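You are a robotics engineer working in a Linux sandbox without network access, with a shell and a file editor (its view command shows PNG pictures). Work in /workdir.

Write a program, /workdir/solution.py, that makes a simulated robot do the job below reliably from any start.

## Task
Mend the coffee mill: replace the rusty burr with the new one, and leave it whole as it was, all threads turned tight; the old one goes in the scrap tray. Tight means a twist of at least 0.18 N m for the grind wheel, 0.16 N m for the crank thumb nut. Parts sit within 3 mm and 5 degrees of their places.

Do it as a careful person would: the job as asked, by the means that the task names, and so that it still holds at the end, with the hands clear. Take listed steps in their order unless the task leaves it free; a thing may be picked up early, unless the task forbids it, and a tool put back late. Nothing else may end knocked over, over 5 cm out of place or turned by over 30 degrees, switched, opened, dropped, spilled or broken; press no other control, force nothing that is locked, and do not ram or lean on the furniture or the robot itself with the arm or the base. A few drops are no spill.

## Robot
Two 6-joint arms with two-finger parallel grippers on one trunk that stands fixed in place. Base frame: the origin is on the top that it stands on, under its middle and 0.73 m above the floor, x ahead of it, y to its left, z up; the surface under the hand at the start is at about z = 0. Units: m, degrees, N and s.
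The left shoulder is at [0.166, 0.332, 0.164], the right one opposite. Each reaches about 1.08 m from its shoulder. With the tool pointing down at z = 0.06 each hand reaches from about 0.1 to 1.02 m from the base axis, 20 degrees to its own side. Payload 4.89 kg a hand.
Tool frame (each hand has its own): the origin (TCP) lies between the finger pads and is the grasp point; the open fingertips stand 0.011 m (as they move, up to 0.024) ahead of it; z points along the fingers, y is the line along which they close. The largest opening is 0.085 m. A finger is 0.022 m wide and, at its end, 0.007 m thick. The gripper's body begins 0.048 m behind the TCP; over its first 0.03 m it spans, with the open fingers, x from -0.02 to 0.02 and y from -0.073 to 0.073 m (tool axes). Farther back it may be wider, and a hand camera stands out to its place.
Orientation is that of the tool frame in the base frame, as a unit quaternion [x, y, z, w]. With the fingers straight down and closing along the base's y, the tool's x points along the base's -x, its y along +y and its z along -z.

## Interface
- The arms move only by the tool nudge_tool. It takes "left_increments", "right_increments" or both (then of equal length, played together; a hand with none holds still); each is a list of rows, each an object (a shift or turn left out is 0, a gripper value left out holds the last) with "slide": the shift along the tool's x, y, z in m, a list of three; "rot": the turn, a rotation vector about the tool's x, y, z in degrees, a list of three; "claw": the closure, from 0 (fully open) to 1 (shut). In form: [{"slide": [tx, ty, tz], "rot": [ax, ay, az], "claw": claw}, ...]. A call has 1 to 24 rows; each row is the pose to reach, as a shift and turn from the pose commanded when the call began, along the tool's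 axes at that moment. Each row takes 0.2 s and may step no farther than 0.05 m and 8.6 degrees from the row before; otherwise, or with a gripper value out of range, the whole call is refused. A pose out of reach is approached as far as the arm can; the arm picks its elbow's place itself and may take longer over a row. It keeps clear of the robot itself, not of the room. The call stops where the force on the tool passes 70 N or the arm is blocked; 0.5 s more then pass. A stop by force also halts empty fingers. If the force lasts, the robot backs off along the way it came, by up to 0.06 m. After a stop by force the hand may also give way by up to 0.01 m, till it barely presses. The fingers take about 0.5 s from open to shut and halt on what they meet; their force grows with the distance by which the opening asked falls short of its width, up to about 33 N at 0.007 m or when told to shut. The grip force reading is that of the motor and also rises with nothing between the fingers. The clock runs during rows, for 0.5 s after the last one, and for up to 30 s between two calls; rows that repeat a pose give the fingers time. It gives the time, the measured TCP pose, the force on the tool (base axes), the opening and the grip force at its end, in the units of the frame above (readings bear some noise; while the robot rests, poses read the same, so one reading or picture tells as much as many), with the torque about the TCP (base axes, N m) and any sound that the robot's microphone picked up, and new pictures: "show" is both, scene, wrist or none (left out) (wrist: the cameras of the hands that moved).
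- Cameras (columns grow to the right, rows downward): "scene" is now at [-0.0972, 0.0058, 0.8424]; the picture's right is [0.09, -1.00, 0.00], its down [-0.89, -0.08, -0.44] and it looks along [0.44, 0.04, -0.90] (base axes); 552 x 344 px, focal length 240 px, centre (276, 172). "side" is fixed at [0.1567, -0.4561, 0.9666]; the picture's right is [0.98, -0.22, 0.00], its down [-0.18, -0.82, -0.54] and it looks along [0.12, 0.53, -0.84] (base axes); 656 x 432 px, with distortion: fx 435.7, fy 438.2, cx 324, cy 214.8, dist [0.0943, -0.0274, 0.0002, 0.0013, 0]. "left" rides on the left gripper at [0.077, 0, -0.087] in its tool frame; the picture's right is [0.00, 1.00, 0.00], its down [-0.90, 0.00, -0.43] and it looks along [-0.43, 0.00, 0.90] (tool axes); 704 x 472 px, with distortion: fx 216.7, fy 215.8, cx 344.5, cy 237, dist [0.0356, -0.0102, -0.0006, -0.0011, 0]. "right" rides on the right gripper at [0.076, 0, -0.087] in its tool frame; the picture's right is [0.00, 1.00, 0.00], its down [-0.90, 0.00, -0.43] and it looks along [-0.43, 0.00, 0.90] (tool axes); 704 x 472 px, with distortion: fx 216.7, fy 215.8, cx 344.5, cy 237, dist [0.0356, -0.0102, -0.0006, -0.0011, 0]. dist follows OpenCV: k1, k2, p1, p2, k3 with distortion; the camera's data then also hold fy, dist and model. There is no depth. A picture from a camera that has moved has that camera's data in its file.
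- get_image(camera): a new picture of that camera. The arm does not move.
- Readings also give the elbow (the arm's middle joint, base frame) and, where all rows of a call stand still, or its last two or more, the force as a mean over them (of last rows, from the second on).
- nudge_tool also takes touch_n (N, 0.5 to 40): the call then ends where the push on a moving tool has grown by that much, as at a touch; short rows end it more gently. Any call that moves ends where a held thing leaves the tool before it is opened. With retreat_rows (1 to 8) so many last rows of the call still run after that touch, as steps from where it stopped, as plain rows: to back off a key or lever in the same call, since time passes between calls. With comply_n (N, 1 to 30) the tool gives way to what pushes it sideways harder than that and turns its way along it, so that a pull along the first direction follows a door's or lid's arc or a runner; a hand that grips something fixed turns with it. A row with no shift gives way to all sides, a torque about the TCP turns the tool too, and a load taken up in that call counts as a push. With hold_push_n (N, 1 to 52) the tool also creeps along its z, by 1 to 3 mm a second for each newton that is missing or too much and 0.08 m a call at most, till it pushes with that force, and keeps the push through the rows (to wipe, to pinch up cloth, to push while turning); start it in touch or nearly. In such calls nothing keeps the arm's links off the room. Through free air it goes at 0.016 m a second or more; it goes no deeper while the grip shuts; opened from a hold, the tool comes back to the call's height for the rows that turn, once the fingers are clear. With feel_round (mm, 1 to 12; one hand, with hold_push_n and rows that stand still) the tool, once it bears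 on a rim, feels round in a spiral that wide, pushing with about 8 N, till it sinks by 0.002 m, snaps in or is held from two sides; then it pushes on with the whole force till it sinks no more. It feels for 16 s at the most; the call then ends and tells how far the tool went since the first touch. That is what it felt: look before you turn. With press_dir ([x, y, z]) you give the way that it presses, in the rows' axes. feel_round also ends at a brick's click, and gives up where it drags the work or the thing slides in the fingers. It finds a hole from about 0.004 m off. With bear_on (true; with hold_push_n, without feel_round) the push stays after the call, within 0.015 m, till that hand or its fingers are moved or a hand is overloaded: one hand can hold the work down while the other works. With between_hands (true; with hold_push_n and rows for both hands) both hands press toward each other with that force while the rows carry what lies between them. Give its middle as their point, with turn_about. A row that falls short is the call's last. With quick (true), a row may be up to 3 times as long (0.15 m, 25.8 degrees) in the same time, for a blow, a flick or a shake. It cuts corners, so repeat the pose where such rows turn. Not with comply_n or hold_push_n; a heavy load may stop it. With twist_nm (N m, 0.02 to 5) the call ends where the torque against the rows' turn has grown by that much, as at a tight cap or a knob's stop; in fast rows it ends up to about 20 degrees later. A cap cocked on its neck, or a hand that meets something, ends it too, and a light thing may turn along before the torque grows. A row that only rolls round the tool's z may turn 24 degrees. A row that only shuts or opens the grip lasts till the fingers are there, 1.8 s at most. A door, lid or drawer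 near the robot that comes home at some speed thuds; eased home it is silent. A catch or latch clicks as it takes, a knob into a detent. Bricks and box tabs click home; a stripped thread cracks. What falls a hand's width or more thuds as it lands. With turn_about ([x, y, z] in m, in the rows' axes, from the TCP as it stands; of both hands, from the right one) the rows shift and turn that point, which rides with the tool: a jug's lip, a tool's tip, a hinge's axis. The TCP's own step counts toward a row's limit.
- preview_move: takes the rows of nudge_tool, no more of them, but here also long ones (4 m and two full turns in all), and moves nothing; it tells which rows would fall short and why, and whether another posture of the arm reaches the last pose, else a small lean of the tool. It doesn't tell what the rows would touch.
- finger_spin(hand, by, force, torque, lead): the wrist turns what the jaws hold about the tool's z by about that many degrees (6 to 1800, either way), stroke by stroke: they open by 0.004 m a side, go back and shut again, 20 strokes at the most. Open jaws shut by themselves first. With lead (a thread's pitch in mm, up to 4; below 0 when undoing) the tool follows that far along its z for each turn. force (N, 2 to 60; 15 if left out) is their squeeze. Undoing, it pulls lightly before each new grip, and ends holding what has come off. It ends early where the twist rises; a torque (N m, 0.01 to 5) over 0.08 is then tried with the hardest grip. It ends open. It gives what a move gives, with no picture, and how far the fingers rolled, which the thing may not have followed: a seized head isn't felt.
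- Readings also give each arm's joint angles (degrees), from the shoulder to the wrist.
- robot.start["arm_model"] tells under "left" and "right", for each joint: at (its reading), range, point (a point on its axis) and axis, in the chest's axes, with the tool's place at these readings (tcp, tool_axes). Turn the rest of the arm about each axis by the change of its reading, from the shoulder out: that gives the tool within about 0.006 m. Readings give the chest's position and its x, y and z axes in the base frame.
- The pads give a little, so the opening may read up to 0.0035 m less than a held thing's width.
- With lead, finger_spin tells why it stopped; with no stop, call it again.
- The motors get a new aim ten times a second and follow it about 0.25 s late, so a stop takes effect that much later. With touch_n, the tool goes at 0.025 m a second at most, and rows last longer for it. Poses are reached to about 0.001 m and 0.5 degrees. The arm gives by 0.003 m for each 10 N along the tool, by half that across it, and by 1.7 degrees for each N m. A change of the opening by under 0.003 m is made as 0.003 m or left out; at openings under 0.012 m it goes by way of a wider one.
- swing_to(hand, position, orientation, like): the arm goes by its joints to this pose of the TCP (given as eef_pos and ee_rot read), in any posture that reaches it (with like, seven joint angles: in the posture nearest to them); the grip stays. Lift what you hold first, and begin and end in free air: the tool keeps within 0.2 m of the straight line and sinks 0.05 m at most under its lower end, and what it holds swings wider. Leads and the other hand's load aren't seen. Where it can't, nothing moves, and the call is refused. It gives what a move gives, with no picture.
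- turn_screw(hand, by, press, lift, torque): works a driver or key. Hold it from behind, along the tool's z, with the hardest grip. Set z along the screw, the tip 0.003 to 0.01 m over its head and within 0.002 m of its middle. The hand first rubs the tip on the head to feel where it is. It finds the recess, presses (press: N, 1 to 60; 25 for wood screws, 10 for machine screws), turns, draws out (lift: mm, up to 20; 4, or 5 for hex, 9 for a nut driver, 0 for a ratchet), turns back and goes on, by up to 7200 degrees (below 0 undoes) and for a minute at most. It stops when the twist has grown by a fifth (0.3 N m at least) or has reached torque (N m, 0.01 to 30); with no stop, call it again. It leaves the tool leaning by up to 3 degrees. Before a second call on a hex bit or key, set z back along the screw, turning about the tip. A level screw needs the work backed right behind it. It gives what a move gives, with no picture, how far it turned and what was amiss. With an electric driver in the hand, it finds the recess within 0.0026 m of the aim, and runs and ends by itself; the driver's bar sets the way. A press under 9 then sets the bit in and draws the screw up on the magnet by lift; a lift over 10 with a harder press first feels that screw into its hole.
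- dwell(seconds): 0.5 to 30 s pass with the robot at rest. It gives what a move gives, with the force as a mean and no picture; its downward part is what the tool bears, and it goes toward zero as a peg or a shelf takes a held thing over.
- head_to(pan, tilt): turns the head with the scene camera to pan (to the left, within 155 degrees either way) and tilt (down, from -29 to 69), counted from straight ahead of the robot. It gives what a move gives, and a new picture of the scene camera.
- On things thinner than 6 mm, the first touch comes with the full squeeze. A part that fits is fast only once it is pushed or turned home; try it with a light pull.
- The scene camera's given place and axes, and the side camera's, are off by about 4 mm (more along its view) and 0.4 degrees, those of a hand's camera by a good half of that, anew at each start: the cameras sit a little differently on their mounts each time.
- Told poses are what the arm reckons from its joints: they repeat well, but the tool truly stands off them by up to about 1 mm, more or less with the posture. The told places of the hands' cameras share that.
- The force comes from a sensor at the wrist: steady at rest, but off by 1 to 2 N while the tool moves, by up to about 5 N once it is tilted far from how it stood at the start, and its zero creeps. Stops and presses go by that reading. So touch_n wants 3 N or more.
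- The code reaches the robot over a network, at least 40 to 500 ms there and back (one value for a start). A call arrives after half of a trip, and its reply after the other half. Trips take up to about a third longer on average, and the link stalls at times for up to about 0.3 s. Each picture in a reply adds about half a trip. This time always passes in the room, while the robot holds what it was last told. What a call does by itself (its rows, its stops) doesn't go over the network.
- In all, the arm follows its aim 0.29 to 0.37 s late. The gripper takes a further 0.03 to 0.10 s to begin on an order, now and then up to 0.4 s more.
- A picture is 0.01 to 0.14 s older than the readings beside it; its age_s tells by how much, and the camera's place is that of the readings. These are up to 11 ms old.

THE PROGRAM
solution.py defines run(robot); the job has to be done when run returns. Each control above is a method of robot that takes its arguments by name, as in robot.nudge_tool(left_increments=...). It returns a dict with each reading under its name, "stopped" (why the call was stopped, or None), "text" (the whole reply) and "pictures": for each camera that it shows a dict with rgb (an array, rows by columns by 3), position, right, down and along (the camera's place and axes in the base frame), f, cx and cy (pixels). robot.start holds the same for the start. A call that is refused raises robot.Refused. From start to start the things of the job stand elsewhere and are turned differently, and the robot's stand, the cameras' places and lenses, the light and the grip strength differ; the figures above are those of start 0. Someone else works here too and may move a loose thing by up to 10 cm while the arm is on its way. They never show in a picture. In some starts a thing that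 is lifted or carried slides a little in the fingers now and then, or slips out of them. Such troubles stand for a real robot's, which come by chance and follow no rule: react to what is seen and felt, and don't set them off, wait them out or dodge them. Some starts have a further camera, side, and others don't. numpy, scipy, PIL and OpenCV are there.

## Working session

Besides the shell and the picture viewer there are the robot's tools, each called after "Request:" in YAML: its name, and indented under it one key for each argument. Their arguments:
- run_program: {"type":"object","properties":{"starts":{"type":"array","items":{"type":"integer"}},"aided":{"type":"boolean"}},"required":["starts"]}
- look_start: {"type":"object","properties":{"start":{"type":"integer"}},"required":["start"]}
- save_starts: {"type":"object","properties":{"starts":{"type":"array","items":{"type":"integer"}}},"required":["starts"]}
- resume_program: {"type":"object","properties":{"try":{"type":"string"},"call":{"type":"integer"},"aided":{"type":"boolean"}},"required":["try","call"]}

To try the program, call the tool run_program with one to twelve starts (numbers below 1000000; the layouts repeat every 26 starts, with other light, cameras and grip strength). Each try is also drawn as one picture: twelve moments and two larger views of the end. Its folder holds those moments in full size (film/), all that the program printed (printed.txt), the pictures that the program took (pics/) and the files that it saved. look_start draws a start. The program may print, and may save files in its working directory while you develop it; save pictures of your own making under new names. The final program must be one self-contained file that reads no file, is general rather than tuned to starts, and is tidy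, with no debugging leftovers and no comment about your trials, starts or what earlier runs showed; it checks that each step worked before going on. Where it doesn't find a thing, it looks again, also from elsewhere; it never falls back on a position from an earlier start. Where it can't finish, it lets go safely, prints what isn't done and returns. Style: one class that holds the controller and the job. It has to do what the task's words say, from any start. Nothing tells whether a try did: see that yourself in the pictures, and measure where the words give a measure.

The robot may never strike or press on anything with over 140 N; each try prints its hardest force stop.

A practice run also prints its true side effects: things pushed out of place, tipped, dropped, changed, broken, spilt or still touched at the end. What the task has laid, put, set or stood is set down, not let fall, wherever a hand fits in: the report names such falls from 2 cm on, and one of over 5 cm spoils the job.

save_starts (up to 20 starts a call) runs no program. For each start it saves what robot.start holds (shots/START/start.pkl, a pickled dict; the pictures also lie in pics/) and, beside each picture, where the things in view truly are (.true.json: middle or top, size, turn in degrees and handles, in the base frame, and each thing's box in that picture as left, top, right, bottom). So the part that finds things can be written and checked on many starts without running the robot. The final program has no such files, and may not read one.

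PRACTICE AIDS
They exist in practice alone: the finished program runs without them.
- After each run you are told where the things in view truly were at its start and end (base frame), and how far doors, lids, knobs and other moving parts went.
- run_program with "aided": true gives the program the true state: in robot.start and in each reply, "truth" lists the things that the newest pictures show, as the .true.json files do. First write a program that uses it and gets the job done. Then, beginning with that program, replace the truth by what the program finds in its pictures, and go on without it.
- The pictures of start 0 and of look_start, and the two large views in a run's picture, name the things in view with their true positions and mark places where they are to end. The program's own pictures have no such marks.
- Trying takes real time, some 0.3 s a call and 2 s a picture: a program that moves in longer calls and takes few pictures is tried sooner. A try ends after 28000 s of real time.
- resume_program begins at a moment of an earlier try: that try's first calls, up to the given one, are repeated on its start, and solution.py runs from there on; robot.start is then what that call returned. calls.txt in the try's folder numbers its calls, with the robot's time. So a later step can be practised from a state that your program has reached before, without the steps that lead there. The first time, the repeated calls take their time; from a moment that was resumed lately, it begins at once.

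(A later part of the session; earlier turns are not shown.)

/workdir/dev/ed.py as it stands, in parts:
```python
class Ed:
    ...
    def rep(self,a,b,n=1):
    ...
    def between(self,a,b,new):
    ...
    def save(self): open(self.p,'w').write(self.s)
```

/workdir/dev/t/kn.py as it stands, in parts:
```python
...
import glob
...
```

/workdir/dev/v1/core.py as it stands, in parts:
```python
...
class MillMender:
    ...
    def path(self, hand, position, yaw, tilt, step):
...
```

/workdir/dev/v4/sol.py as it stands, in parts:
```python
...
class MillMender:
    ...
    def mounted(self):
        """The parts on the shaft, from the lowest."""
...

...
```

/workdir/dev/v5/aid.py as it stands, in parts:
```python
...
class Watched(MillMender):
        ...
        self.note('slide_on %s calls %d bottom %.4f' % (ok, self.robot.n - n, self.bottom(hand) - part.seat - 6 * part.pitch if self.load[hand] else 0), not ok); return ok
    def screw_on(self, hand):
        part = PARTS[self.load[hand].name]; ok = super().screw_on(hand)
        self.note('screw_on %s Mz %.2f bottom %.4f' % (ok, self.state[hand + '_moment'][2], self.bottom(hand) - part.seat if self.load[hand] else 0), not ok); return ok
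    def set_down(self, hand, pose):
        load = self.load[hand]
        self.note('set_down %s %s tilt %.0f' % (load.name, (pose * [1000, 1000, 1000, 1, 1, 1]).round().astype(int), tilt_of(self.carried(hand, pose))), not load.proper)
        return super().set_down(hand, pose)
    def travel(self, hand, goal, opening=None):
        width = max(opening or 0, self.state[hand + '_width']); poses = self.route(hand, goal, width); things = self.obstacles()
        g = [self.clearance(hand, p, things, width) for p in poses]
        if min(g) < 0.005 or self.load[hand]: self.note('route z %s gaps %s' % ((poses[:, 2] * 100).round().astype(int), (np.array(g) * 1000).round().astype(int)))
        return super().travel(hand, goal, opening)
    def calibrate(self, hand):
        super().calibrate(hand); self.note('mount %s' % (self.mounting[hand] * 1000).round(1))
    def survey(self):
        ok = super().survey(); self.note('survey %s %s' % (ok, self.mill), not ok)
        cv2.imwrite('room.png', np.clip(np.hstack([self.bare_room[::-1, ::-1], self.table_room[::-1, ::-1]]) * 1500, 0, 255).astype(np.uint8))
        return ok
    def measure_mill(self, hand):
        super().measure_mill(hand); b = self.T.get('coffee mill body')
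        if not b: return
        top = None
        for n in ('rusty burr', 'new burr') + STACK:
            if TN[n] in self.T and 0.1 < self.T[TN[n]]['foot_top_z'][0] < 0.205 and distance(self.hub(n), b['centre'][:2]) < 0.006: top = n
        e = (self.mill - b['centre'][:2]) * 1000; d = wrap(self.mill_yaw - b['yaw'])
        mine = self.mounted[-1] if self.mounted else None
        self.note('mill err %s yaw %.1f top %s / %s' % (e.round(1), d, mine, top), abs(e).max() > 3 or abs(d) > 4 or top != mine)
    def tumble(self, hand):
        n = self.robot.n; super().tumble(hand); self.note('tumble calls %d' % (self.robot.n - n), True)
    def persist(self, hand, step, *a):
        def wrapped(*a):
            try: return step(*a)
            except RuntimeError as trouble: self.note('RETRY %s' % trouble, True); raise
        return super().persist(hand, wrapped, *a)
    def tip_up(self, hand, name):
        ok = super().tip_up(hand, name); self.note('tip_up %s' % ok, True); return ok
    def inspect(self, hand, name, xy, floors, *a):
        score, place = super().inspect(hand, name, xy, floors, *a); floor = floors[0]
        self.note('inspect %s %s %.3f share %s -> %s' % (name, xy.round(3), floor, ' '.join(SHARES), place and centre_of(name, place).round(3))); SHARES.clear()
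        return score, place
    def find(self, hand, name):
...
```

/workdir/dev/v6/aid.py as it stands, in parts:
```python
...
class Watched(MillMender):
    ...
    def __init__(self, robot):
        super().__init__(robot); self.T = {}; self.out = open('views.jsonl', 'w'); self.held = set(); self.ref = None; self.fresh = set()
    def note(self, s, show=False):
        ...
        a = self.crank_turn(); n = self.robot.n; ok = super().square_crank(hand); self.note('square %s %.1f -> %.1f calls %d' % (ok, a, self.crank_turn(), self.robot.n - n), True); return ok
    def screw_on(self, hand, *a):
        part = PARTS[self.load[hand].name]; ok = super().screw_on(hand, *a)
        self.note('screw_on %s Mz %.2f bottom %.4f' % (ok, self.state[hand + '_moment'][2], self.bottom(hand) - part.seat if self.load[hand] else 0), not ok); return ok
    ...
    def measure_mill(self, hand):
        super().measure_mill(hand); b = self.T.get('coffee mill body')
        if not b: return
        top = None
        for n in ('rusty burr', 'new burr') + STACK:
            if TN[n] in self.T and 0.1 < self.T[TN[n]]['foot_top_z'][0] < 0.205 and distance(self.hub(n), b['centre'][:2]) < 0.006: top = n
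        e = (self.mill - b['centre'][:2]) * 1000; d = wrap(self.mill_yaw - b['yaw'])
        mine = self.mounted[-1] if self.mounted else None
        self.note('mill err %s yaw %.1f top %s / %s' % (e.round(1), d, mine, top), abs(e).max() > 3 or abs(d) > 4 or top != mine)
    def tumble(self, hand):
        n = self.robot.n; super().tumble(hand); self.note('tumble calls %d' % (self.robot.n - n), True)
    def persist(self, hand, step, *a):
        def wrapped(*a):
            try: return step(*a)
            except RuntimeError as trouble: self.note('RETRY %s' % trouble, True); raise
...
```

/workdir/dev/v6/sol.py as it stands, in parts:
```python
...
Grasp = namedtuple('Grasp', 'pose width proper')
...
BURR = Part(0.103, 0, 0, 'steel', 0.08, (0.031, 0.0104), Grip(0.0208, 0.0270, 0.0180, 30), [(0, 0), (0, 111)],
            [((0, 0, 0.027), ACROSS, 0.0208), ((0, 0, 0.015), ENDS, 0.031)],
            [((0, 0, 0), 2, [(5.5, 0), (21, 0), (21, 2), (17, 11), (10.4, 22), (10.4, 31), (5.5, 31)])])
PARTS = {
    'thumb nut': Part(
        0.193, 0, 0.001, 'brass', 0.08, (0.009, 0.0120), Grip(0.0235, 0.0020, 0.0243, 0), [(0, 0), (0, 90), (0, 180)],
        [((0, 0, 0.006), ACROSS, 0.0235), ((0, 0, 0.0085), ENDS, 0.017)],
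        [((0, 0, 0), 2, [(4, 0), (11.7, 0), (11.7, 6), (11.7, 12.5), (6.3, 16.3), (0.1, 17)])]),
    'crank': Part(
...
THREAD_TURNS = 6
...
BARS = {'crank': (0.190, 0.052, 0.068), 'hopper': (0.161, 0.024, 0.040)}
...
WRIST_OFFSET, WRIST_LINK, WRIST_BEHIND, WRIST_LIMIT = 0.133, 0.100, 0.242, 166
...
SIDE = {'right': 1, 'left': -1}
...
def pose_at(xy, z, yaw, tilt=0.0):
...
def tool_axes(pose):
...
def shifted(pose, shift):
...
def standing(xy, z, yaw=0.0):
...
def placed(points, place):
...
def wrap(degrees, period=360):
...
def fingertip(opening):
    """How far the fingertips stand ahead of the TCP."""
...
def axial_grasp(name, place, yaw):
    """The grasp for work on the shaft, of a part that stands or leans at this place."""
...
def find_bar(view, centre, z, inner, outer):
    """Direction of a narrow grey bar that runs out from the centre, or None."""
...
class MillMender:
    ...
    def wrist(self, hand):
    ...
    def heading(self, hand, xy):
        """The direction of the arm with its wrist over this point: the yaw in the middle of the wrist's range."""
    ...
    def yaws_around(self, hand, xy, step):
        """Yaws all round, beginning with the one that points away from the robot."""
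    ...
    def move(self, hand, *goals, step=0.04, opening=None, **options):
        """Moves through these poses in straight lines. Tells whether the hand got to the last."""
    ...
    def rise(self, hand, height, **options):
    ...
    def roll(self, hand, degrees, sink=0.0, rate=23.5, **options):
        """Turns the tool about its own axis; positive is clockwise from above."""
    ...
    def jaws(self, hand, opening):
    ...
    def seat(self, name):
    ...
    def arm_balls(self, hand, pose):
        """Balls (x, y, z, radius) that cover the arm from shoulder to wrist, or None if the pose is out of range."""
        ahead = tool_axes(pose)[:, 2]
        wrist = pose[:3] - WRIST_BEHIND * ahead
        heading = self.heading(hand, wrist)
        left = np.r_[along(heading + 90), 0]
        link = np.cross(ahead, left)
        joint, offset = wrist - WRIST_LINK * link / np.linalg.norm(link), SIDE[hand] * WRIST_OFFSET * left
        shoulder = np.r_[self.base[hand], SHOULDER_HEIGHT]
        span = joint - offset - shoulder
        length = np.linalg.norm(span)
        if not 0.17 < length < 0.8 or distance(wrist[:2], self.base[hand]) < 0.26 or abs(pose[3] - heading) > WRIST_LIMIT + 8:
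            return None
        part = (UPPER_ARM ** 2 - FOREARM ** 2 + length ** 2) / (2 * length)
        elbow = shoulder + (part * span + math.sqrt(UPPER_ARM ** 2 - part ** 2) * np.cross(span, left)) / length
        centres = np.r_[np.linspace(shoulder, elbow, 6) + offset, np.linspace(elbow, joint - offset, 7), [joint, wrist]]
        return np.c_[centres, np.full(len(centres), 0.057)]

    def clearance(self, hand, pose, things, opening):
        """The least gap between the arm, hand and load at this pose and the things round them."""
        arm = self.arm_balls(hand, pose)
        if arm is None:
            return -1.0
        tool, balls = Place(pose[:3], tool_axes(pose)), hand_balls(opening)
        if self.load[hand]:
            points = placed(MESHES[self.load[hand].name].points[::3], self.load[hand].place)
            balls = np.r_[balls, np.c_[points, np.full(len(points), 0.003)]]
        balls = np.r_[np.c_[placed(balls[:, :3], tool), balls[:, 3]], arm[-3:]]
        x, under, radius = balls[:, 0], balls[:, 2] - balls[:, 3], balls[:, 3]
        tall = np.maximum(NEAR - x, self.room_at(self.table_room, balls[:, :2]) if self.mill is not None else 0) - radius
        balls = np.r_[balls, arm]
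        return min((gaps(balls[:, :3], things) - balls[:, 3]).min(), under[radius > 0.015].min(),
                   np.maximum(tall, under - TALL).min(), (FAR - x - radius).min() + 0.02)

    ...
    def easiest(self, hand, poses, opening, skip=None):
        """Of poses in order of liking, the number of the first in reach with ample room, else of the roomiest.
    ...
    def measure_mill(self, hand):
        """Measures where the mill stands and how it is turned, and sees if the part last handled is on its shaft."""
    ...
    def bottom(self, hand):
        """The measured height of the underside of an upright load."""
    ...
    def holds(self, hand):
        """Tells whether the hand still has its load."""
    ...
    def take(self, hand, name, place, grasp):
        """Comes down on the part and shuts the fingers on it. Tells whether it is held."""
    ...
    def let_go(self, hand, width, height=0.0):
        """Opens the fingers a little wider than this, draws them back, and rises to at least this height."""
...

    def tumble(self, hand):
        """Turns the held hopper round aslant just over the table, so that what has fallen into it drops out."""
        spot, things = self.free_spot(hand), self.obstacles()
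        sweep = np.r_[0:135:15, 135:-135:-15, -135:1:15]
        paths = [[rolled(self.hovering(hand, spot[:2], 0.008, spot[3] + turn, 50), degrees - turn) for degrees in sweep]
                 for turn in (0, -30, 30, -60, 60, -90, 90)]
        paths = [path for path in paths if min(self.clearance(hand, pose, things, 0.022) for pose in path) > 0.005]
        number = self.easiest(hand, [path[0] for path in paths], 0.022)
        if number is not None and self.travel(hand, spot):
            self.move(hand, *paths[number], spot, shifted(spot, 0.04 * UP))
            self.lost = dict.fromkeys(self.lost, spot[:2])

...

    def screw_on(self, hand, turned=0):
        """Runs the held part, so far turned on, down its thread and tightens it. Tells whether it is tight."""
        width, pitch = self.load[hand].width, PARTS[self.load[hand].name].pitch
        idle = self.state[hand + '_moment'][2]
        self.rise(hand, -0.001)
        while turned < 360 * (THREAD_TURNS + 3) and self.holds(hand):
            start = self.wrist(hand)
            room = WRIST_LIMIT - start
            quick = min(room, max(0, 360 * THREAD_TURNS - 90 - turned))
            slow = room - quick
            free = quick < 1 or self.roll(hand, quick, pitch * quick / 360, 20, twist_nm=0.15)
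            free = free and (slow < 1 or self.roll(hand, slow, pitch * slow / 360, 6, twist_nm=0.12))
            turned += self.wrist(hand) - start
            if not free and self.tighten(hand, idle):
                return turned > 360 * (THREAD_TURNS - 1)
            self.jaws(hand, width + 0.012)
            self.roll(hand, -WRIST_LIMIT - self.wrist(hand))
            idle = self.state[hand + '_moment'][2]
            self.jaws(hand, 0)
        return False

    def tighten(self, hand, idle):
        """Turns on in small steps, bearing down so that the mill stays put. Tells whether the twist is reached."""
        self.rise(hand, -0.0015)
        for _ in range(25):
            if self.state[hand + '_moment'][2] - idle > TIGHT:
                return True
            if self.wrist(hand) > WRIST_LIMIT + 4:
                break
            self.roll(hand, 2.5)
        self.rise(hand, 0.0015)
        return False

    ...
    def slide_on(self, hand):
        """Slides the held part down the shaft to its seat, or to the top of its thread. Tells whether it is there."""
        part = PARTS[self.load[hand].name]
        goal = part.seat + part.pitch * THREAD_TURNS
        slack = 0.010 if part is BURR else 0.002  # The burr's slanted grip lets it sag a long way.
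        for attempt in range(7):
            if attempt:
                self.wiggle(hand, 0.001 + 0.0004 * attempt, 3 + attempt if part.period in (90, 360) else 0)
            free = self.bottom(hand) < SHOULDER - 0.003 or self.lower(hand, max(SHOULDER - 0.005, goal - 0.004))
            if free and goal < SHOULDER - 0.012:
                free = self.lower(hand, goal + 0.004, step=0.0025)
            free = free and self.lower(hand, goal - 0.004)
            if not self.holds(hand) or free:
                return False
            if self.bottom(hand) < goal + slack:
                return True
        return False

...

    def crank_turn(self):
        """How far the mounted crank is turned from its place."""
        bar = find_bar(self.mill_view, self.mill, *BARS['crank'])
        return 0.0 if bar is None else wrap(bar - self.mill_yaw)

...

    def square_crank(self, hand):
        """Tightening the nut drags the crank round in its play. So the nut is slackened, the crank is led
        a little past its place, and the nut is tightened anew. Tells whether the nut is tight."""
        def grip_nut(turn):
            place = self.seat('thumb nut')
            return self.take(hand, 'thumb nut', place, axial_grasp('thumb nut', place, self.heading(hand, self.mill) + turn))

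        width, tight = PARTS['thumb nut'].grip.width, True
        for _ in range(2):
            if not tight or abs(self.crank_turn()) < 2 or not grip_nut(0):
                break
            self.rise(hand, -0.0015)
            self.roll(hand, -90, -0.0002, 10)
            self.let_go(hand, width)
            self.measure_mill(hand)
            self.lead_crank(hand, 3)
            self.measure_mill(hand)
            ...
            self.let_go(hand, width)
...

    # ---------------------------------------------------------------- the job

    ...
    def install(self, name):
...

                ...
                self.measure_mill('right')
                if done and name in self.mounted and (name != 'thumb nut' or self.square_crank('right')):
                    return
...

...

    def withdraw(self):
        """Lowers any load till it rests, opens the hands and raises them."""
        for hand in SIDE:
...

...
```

```bash
cd /workdir && python3 - <<'E'
import sys; sys.path.insert(0,'dev')
from ed import Ed
e=Ed('dev/v6/sol.py')
e.between("    def crank_turn(self):","    # ---------------------------------------------------------------- the job","")
e.between("    def screw_on(self, hand, turned=0):","    def tighten(self, hand, idle):",'''    def screw_on(self, hand):
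        """Runs the held part down its thread and tightens it. Tells whether it is tight."""
        load = self.load[hand]
        pitch, slack = PARTS[load.name].pitch, 360 * THREAD_TURNS - 90
        idle = self.state[hand + '_moment'][2]
        self.rise(hand, -0.001)
        turned, ready = 0, load.name != 'thumb nut'
        while turned < 360 * (THREAD_TURNS + 3) and self.holds(hand):
            start = self.wrist(hand)
            room = WRIST_LIMIT - start
            quick = min(room, max(0, slack - turned))
            slow = (room - quick) * ready
            free = quick < 1 or self.roll(hand, quick, pitch * quick / 360, 20, twist_nm=0.15)
            free = free and (slow < 1 or self.roll(hand, slow, pitch * slow / 360, 6, twist_nm=0.12))
            turned += self.wrist(hand) - start
            if not free and self.tighten(hand, idle):
                return turned > 360 * (THREAD_TURNS - 1)
            if not ready and turned > slack - 20:
                self.lead_crank(hand)
                ready = True
            self.jaws(hand, load.width + 0.012)
            self.roll(hand, -WRIST_LIMIT - self.wrist(hand))
            idle = self.state[hand + '_moment'][2]
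            self.jaws(hand, 0)
        return False

    def lead_crank(self, hand):
        """Lets go of the slack nut, leads the crank by its knob a little past its place, and takes the nut again.

        Tightening the nut drags the crank back by about as much."""
        point, _, width = PARTS['crank'].pinches[0]
        self.let_go(hand, self.load[hand].width)
        self.measure_mill(hand)
        bar = find_bar(self.mill_view, self.mill, *BARS['crank'])
        place = self.seat('crank') if bar is None else standing(self.mill, PARTS['crank'].seat, bar)
        knob, goal = (placed(np.array(point), at) for at in (place, standing(self.mill, place.origin[2], self.mill_yaw + 3)))
        poses = [pose_at(knob[:2], knob[2], yaw, tilt) for tilt in (0, 25, 45) for yaw in self.yaws_around(hand, knob[:2], 45)]
        poses = [shifted(pose, (0.007 - fingertip(width)) * tool_axes(pose)[:, 2]) for pose in poses]
        number = self.easiest(hand, poses, width + 0.015, 'crank')
        if number is not None and self.take(hand, 'crank', place, Grasp(poses[number], width, False)):
            self.move(hand, shifted(poses[number], goal - knob), step=0.002)
            self.let_go(hand, width)
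            self.measure_mill(hand)
        nut, yaw = self.seat('thumb nut'), self.heading(hand, self.mill) + SIDE[hand] * WRIST_LIMIT
        self.take(hand, 'thumb nut', nut, axial_grasp('thumb nut', nut, yaw))

''')
e.rep(""" and (name != 'thumb nut' or self.square_crank('right')):""",":")
e.rep("""slack = 0.010 if part is BURR else 0.002  # The burr's slanted grip lets it sag a long way.""",
      """sag = 0.010 if part.seat == BURR.seat else 0.002  # Nothing can hold a burr or hopper up so near its seat.""")
e.rep("if self.bottom(hand) < goal + slack:","if self.bottom(hand) < goal + sag:")
e.rep("""        centres = np.r_[np.linspace(shoulder, elbow, 6) + offset, np.linspace(elbow, joint - offset, 7), [joint, wrist]]
        return np.c_[centres, np.full(len(centres), 0.057)]""",
"""        links = np.r_[np.linspace(shoulder, elbow, 6) + offset, np.linspace(elbow, joint - offset, 6, endpoint=False)]
        balls = [(*centre, 0.057) for centre in links] + [(*centre, 0.068) for centre in np.linspace(joint - offset, joint, 4)]
        return np.array([*balls, (*wrist, 0.057)])""")
e.rep("arm[-3:]]","arm[-5:]]")
e.save()
e=Ed('dev/v6/aid.py')
e.between("    def square_crank(self, hand):","    def screw_on(self, hand, *a):","")
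e.rep("""        mine = self.mounted[-1] if self.mounted else None
""","""        mine = self.mounted[-1] if self.mounted else None
        if 'new burr' in self.mounted and 'wheel' in self.mounted and 'grind wheel' in self.T:
            self.trace.append('%d/%d' % (wrap(self.T['grind wheel']['yaw'] - b['yaw']), wrap(self.T['mill crank']['yaw'] - b['yaw']) if 'crank' in self.mounted else 99))
    def withdraw(self):
        super().withdraw(); print('wheel/crank', *self.trace)
    def dummy(self):
""")
s=e.s
i=s.index("    def dummy(self):\n"); j=s.index("    def tumble(self, hand):")
note=s[i+len("    def dummy(self):\n"):j]
s=s[:i]+s[j:]
s=s.replace("    def withdraw(self):\n        super()",note+"    def withdraw(self):\n        super()")
s=s.replace("self.fresh = set()","self.trace = []")
e.s=s; e.save()
E
grep -n -A12 "def measure_mill" dev/v6/aid.py | cut -c1-120; cat dev/v6/sol.py dev/v6/aid.py > solution.py; python3 -c "import solution"; python3 dev/t/kn.py | cut -c1-300
```

```text
114:    def measure_mill(self, hand):
115-        super().measure_mill(hand); b = self.T.get('coffee mill body')
116-        if not b: return
117-        top = None
118-        for n in ('rusty burr', 'new burr') + STACK:
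119-            if TN[n] in self.T and 0.1 < self.T[TN[n]]['foot_top_z'][0] < 0.205 and distance(self.hub(n), b['centre'
120-        e = (self.mill - b['centre'][:2]) * 1000; d = wrap(self.mill_yaw - b['yaw'])
121-        mine = self.mounted[-1] if self.mounted else None
122-        if 'new burr' in self.mounted and 'wheel' in self.mounted and 'grind wheel' in self.T:
123-            self.trace.append('%d/%d' % (wrap(self.T['grind wheel']['yaw'] - b['yaw']), wrap(self.T['mill crank']['y
124-        self.note('mill err %s yaw %.1f top %s / %s' % (e.round(1), d, mine, top), abs(e).max() > 3 or abs(d) > 4 or
125-    def withdraw(self):
126-        super().withdraw(); print('wheel/crank', *self.trace)
[(0.16, -0.2, -180, 9), (0.16, -0.2, -150, 16), (0.16, -0.2, -120, 16), (0.16, -0.2, -90, 16), (0.16, -0.2, -60, 8), (0.16, -0.2, -30, 8), (0.16, -0.2, 0, 8), (0.16, -0.2, 120, 8), (0.16, -0.2, 150, 8), (0.16, -0.1, -180, 8), (0.16, -0.1, -150, 8), (0.16, -0.1, -120, 8), (0.16, -0.1, -90, 8), (0.16,
0.15 [-1000, -12, 23, 57, 93]
0.17 [-1000, -6, 36, 67, 102]
0.19 [-1000, 2, 49, 79, 112]
```

Request:
run_program:
  starts: [176,180,181,182,183,184]
  aided: true

```text
start 176: the program ran to its end; ended at 1038 s after 521 calls; force stops 0; side effects: none; picture: runs/047_start176/film.png
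truly, at the start (base frame, m): coffee mill body middle [0.278, -0.053, 0.102], turned -129.0 degrees; new burr middle [0.212, -0.374, 0.02], turned -114.0 degrees; mill hopper middle [0.278, -0.053, 0.133], turned -129.0 degrees; lock collar middle [0.278, -0.053, 0.176], turned -129.0 degrees; mill crank middle [0.247, -0.092, 0.203], turned -129.0 degrees; grind wheel middle [0.278, -0.053, 0.168], turned -129.0 degrees; crank thumb nut middle [0.278, -0.053, 0.201], turned -129.0 degrees; rusty burr middle [0.278, -0.053, 0.119], turned -129.0 degrees; cmill scrap top [0.232, 0.254, 0.004], turned -56.0 degrees
truly, at the end (base frame, m): coffee mill body middle [0.28, -0.047, 0.102], turned -129.0 degrees; new burr middle [0.28, -0.047, 0.119], turned -75.0 degrees; mill hopper middle [0.28, -0.047, 0.133], turned -128.0 degrees; lock collar middle [0.28, -0.047, 0.176], turned -42.0 degrees; mill crank middle [0.249, -0.085, 0.203], turned -129.0 degrees; grind wheel middle [0.28, -0.047, 0.167], turned 124.0 degrees; crank thumb nut middle [0.28, -0.047, 0.201], turned -9.0 degrees; rusty burr middle [0.241, 0.25, 0.02], turned 131.0 degrees; cmill scrap top [0.232, 0.254, 0.004], turned -56.0 degrees; coffee mill drawer middle [0.264, -0.034, 0.028], slid to 0.0 (shut 0.0, open 0.06); coffee mill leaflet middle [0.621, -0.057, 0.133], turned -88.0 degrees; scrap tray middle [0.232, 0.254, 0.015], turned -56.0 degrees
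truly, parts that move: coffee mill drawer slides from 0 (shut) to 60 (open) mm: 0 at the start, 0 to 0 on the way, 0 at the end
The mill is mended and the rusty burr is in the scrap tray.
wheel/crank -106/99 -105/99 -106/0 -106/-1 -106/2 -107/0

start 180: the program ran to its end; ended at 1059 s after 517 calls; force stops 0; side effects: none; picture: runs/047_start180/film.png
truly, at the start (base frame, m): coffee mill body middle [0.204, -0.129, 0.102], turned -35.0 degrees; new burr middle [0.247, -0.322, 0.02], turned -85.0 degrees; mill hopper middle [0.204, -0.129, 0.133], turned -35.0 degrees; mill crank middle [0.245, -0.157, 0.203], turned -35.0 degrees; grind wheel middle [0.204, -0.129, 0.168], turned -35.0 degrees; crank thumb nut middle [0.204, -0.129, 0.201], turned -35.0 degrees; rusty burr middle [0.204, -0.129, 0.119], turned -35.0 degrees; cmill scrap top [0.26, 0.258, 0.004], turned -100.0 degrees; coffee mill leaflet middle [0.647, -0.03, 0.133], turned -88.0 degrees
truly, at the end (base frame, m): coffee mill body middle [0.208, -0.136, 0.102], turned -37.0 degrees; new burr middle [0.208, -0.136, 0.119], turned -48.0 degrees; mill hopper middle [0.208, -0.136, 0.133], turned -37.0 degrees; lock collar middle [0.209, -0.136, 0.176], turned -42.0 degrees; mill crank middle [0.247, -0.167, 0.203], turned -39.0 degrees; grind wheel middle [0.208, -0.136, 0.167], turned 105.0 degrees; crank thumb nut middle [0.208, -0.136, 0.201], turned -144.0 degrees; rusty burr middle [0.268, 0.25, 0.02], turned -137.0 degrees; cmill scrap top [0.26, 0.258, 0.004], turned -100.0 degrees; coffee mill drawer middle [0.196, -0.153, 0.028], slid to 0.0 (shut 0.0, open 0.06); blue parts tray middle [0.247, -0.323, 0.006], turned -85.0 degrees
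truly, parts that move: coffee mill drawer slides from 0 (shut) to 60 (open) mm: 0 at the start, 0 to 0 on the way, 0 at the end
253 SLID new burr hover inhand [-6.6 -0.2 31.1] (was [-4.9 -0.2 28.2]) tilt 1 dyaw 2
The mill is mended and the rusty burr is in the scrap tray.
wheel/crank 144/99 144/99 144/0 144/-1 144/2 142/-2

start 181: the program ran to its end; ended at 1498 s after 714 calls; force stops 0; side effects: none; picture: runs/047_start181/film.png
truly, at the start (base frame, m): coffee mill body middle [0.291, -0.168, 0.102], turned -45.0 degrees; new burr middle [0.211, -0.422, 0.02], turned -102.0 degrees; mill hopper middle [0.291, -0.168, 0.133], turned -45.0 degrees; lock collar middle [0.291, -0.168, 0.176], turned -45.0 degrees; mill crank middle [0.326, -0.203, 0.203], turned -45.0 degrees; grind wheel middle [0.291, -0.168, 0.168], turned -45.0 degrees; crank thumb nut middle [0.291, -0.168, 0.201], turned -45.0 degrees; rusty burr middle [0.291, -0.168, 0.119], turned -45.0 degrees; cmill scrap top [0.247, 0.263, 0.004], turned -60.0 degrees; coffee mill leaflet middle [0.652, -0.118, 0.133], turned -91.0 degrees; blue parts tray middle [0.211, -0.422, 0.006], turned -102.0 degrees
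truly, at the end (base frame, m): coffee mill body middle [0.299, -0.165, 0.102], turned -45.0 degrees; new burr middle [0.299, -0.165, 0.119], turned -61.0 degrees; mill hopper middle [0.299, -0.164, 0.133], turned -45.0 degrees; lock collar middle [0.299, -0.164, 0.176], turned -47.0 degrees; mill crank middle [0.333, -0.2, 0.203], turned -46.0 degrees; grind wheel middle [0.299, -0.165, 0.167], turned -168.0 degrees; crank thumb nut middle [0.299, -0.165, 0.201], turned -166.0 degrees; rusty burr middle [0.255, 0.258, 0.02], turned -129.0 degrees; cmill scrap top [0.247, 0.263, 0.004], turned -60.0 degrees; coffee mill drawer middle [0.285, -0.179, 0.028], slid to 0.0 (shut 0.0, open 0.06); coffee mill leaflet middle [0.652, -0.118, 0.133], turned -91.0 degrees
truly, parts that move: coffee mill drawer slides from 0 (shut) to 60 (open) mm: 0 at the start, 0 to 0 on the way, 0 at the end
310 no grip on wheel
314 MOVED grind wheel [0.44, -0.051, 0.005] -39.0 -> [0.371, -0.086, 0.005] -42.0 tilt 0
336 pinch wheel [372 -85  26 199   0  -5] w33 -> True
338 set_down wheel [ 439 -449   46  -25    0   -5] tilt 0
341 LOST wheel at [ 0.461 -0.368  0.071] in ['set_down', 'lay_aside']
355 found wheel at [ 0.466 -0.338] err [ 0.4 -0.3] yaw 0.0 floor 0.000/0.000 tilt 180/0 calls 14
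361 pinch wheel [ 468 -342   27  116    0  -35] w33 -> True
363 set_down wheel [ 362 -412   40 -110    0   65] tilt 80
382 found wheel at [ 0.375 -0.388] err [0.9 0.9] yaw 0.0 floor 0.000/-0.005 tilt 90/90 calls 11
387 pinch wheel [ 377 -380   29 -108    0  -35] w33 -> True
389 set_down wheel [ 401 -394   42  -18    0   55] tilt 0
406 found wheel at [ 0.39 -0.39] err [1.2 1.3] yaw 0.0 floor 0.000/0.000 tilt 0/180 calls 10
427 slide_on False calls 9 bottom -0.0041
433 LOST wheel at [ 0.44  -0.437  0.071] in ['set_down', 'lay_aside']
451 found wheel at [ 0.441 -0.414] err [1.  0.9] yaw 0.0 floor 0.000/0.000 tilt 180/180 calls 15
456 pinch wheel [ 442 -418   27  109    0  -35] w33 -> True
458 set_down wheel [ 362 -412   40 -110    0   65] tilt 80
477 found wheel at [ 0.366 -0.386] err [1.2 0.1] yaw 0.0 floor 0.000/-0.007 tilt 90/90 calls 11
482 pinch wheel [ 368 -380   30 -108    0  -25] w33 -> True
484 set_down wheel [ 366 -402   40 -110    0   65] tilt 0
The mill is mended and the rusty burr is in the scrap tray.
wheel/crank -120/99 -120/99 -121/0 -121/-1 -121/2 -123/-1

start 182: the program ran to its end; ended at 913 s after 534 calls; force stops 0; side effects: none; picture: runs/047_start182/film.png
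truly, at the start (base frame, m): coffee mill body middle [0.273, 0.167, 0.102], turned -110.0 degrees; new burr middle [0.251, -0.239, 0.02], turned -114.0 degrees; mill hopper middle [0.273, 0.167, 0.133], turned -110.0 degrees; lock collar middle [0.273, 0.167, 0.176], turned -110.0 degrees; mill crank middle [0.256, 0.121, 0.203], turned -110.0 degrees; grind wheel middle [0.273, 0.167, 0.168], turned -110.0 degrees; crank thumb nut middle [0.273, 0.167, 0.201], turned -110.0 degrees; rusty burr middle [0.273, 0.167, 0.119], turned -110.0 degrees; cmill scrap top [0.236, 0.407, 0.004], turned -73.0 degrees; coffee mill leaflet middle [0.656, 0.07, 0.133], turned -92.0 degrees
truly, at the end (base frame, m): coffee mill body middle [0.274, 0.166, 0.102], turned -110.0 degrees; new burr middle [0.274, 0.167, 0.119], turned 153.0 degrees; mill hopper middle [0.274, 0.167, 0.133], turned -110.0 degrees; lock collar middle [0.275, 0.166, 0.176], turned -113.0 degrees; mill crank middle [0.258, 0.12, 0.203], turned -109.0 degrees; grind wheel middle [0.274, 0.166, 0.167], turned -145.0 degrees; crank thumb nut middle [0.274, 0.166, 0.201], turned 20.0 degrees; rusty burr middle [0.247, 0.403, 0.02], turned -66.0 degrees; cmill scrap top [0.236, 0.407, 0.004], turned -73.0 degrees; coffee mill drawer middle [0.255, 0.174, 0.028], slid to 0.0 (shut 0.0, open 0.06); coffee mill leaflet middle [0.656, 0.07, 0.133], turned -92.0 degrees; scrap tray middle [0.236, 0.407, 0.015], turned -73.0 degrees
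truly, parts that move: coffee mill drawer slides from 0 (shut) to 60 (open) mm: 0 at the start, 0 to 0 on the way, 0 at the end
312 LOST wheel at [0.37  0.054 0.071] in ['fit', 'install']
342 SLID wheel hover inhand [ 0.3 -0.3 19.8] (was [-0.2 -0.4 19.8]) tilt 0 dyaw -7
The mill is mended and the rusty burr is in the scrap tray.
wheel/crank -35/99 -34/99 -34/0 -35/-2 -35/3 -35/1

start 183: the program ran to its end; ended at 983 s after 547 calls; force stops 0; side effects: none; picture: runs/047_start183/film.png
truly, at the start (base frame, m): coffee mill body middle [0.283, 0.18, 0.102], turned -112.0 degrees; new burr middle [0.213, -0.283, 0.02], turned -93.0 degrees; mill hopper middle [0.283, 0.18, 0.133], turned -112.0 degrees; lock collar middle [0.283, 0.18, 0.176], turned -112.0 degrees; mill crank middle [0.264, 0.134, 0.203], turned -112.0 degrees; grind wheel middle [0.283, 0.18, 0.168], turned -112.0 degrees; crank thumb nut middle [0.283, 0.18, 0.201], turned -112.0 degrees; rusty burr middle [0.283, 0.18, 0.119], turned -112.0 degrees; cmill scrap top [0.233, 0.384, 0.004], turned -101.0 degrees; coffee mill leaflet middle [0.632, 0.172, 0.133], turned -95.0 degrees; coffee mill drawer middle [0.263, 0.188, 0.028], slid to 0.0 (shut 0.0, open 0.06)
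truly, at the end (base frame, m): coffee mill body middle [0.285, 0.173, 0.102], turned -115.0 degrees; new burr middle [0.284, 0.173, 0.119], turned 175.0 degrees; mill hopper middle [0.285, 0.173, 0.133], turned -115.0 degrees; lock collar middle [0.285, 0.173, 0.176], turned -29.0 degrees; mill crank middle [0.263, 0.129, 0.203], turned -116.0 degrees; grind wheel middle [0.285, 0.173, 0.167], turned 16.0 degrees; crank thumb nut middle [0.285, 0.173, 0.201], turned 14.0 degrees; rusty burr middle [0.241, 0.378, 0.02], turned -78.0 degrees; cmill scrap top [0.233, 0.384, 0.004], turned -101.0 degrees; coffee mill drawer middle [0.266, 0.182, 0.028], slid to 0.0 (shut 0.0, open 0.06); coffee mill leaflet middle [0.632, 0.172, 0.133], turned -95.0 degrees; scrap tray middle [0.233, 0.384, 0.015], turned -101.0 degrees
truly, parts that move: coffee mill drawer slides from 0 (shut) to 60 (open) mm: 0 at the start, 0 to 0 on the way, 0 at the end
308 no grip on wheel
312 MOVED grind wheel [0.24, -0.07, 0.005] -130.0 -> [0.185, -0.145, 0.005] -129.0 tilt 0
The mill is mended and the rusty burr is in the scrap tray.
wheel/crank 132/99 133/99 133/0 132/-1 132/2 131/-1

start 184: the program ran to its end; ended at 942 s after 520 calls; force stops 0; side effects: none; picture: runs/047_start184/film.png
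truly, at the start (base frame, m): coffee mill body middle [0.18, -0.05, 0.102], turned -80.0 degrees; new burr middle [0.207, -0.473, 0.02], turned -59.0 degrees; mill hopper middle [0.18, -0.05, 0.133], turned -80.0 degrees; lock collar middle [0.18, -0.05, 0.176], turned -80.0 degrees; mill crank middle [0.189, -0.099, 0.203], turned -80.0 degrees; grind wheel middle [0.18, -0.05, 0.168], turned -80.0 degrees; crank thumb nut middle [0.18, -0.05, 0.201], turned -80.0 degrees; rusty burr middle [0.18, -0.05, 0.119], turned -80.0 degrees; cmill scrap top [0.278, 0.256, 0.004], turned -79.0 degrees
truly, at the end (base frame, m): coffee mill body middle [0.183, -0.052, 0.102], turned -80.0 degrees; new burr middle [0.183, -0.053, 0.119], turned 33.0 degrees; mill hopper middle [0.183, -0.052, 0.133], turned -80.0 degrees; lock collar middle [0.183, -0.053, 0.176], turned 96.0 degrees; mill crank middle [0.19, -0.101, 0.203], turned -81.0 degrees; grind wheel middle [0.183, -0.052, 0.167], turned 174.0 degrees; crank thumb nut middle [0.183, -0.052, 0.201], turned 49.0 degrees; rusty burr middle [0.287, 0.25, 0.02], turned 173.0 degrees; cmill scrap top [0.278, 0.256, 0.004], turned -79.0 degrees; coffee mill drawer middle [0.162, -0.056, 0.028], slid to 0.0 (shut 0.0, open 0.06); scrap tray middle [0.278, 0.256, 0.015], turned -79.0 degrees
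truly, parts that move: coffee mill drawer slides from 0 (shut) to 60 (open) mm: 0 at the start, 0 to 0 on the way, 0 at the end
387 SLID collar hover inhand [ 0.2 -1.2 21.4] (was [ 0.2  0.7 21.3]) tilt 0 dyaw -0
450 SLID thumb nut hover inhand [ 1.  -0.1 16.6] (was [-1.1 -0.5 16.8]) tilt 0 dyaw 0
The mill is mended and the rusty burr is in the scrap tray.
wheel/crank -105/99 -105/99 -105/0 -105/-1 -105/2 -106/-1
```

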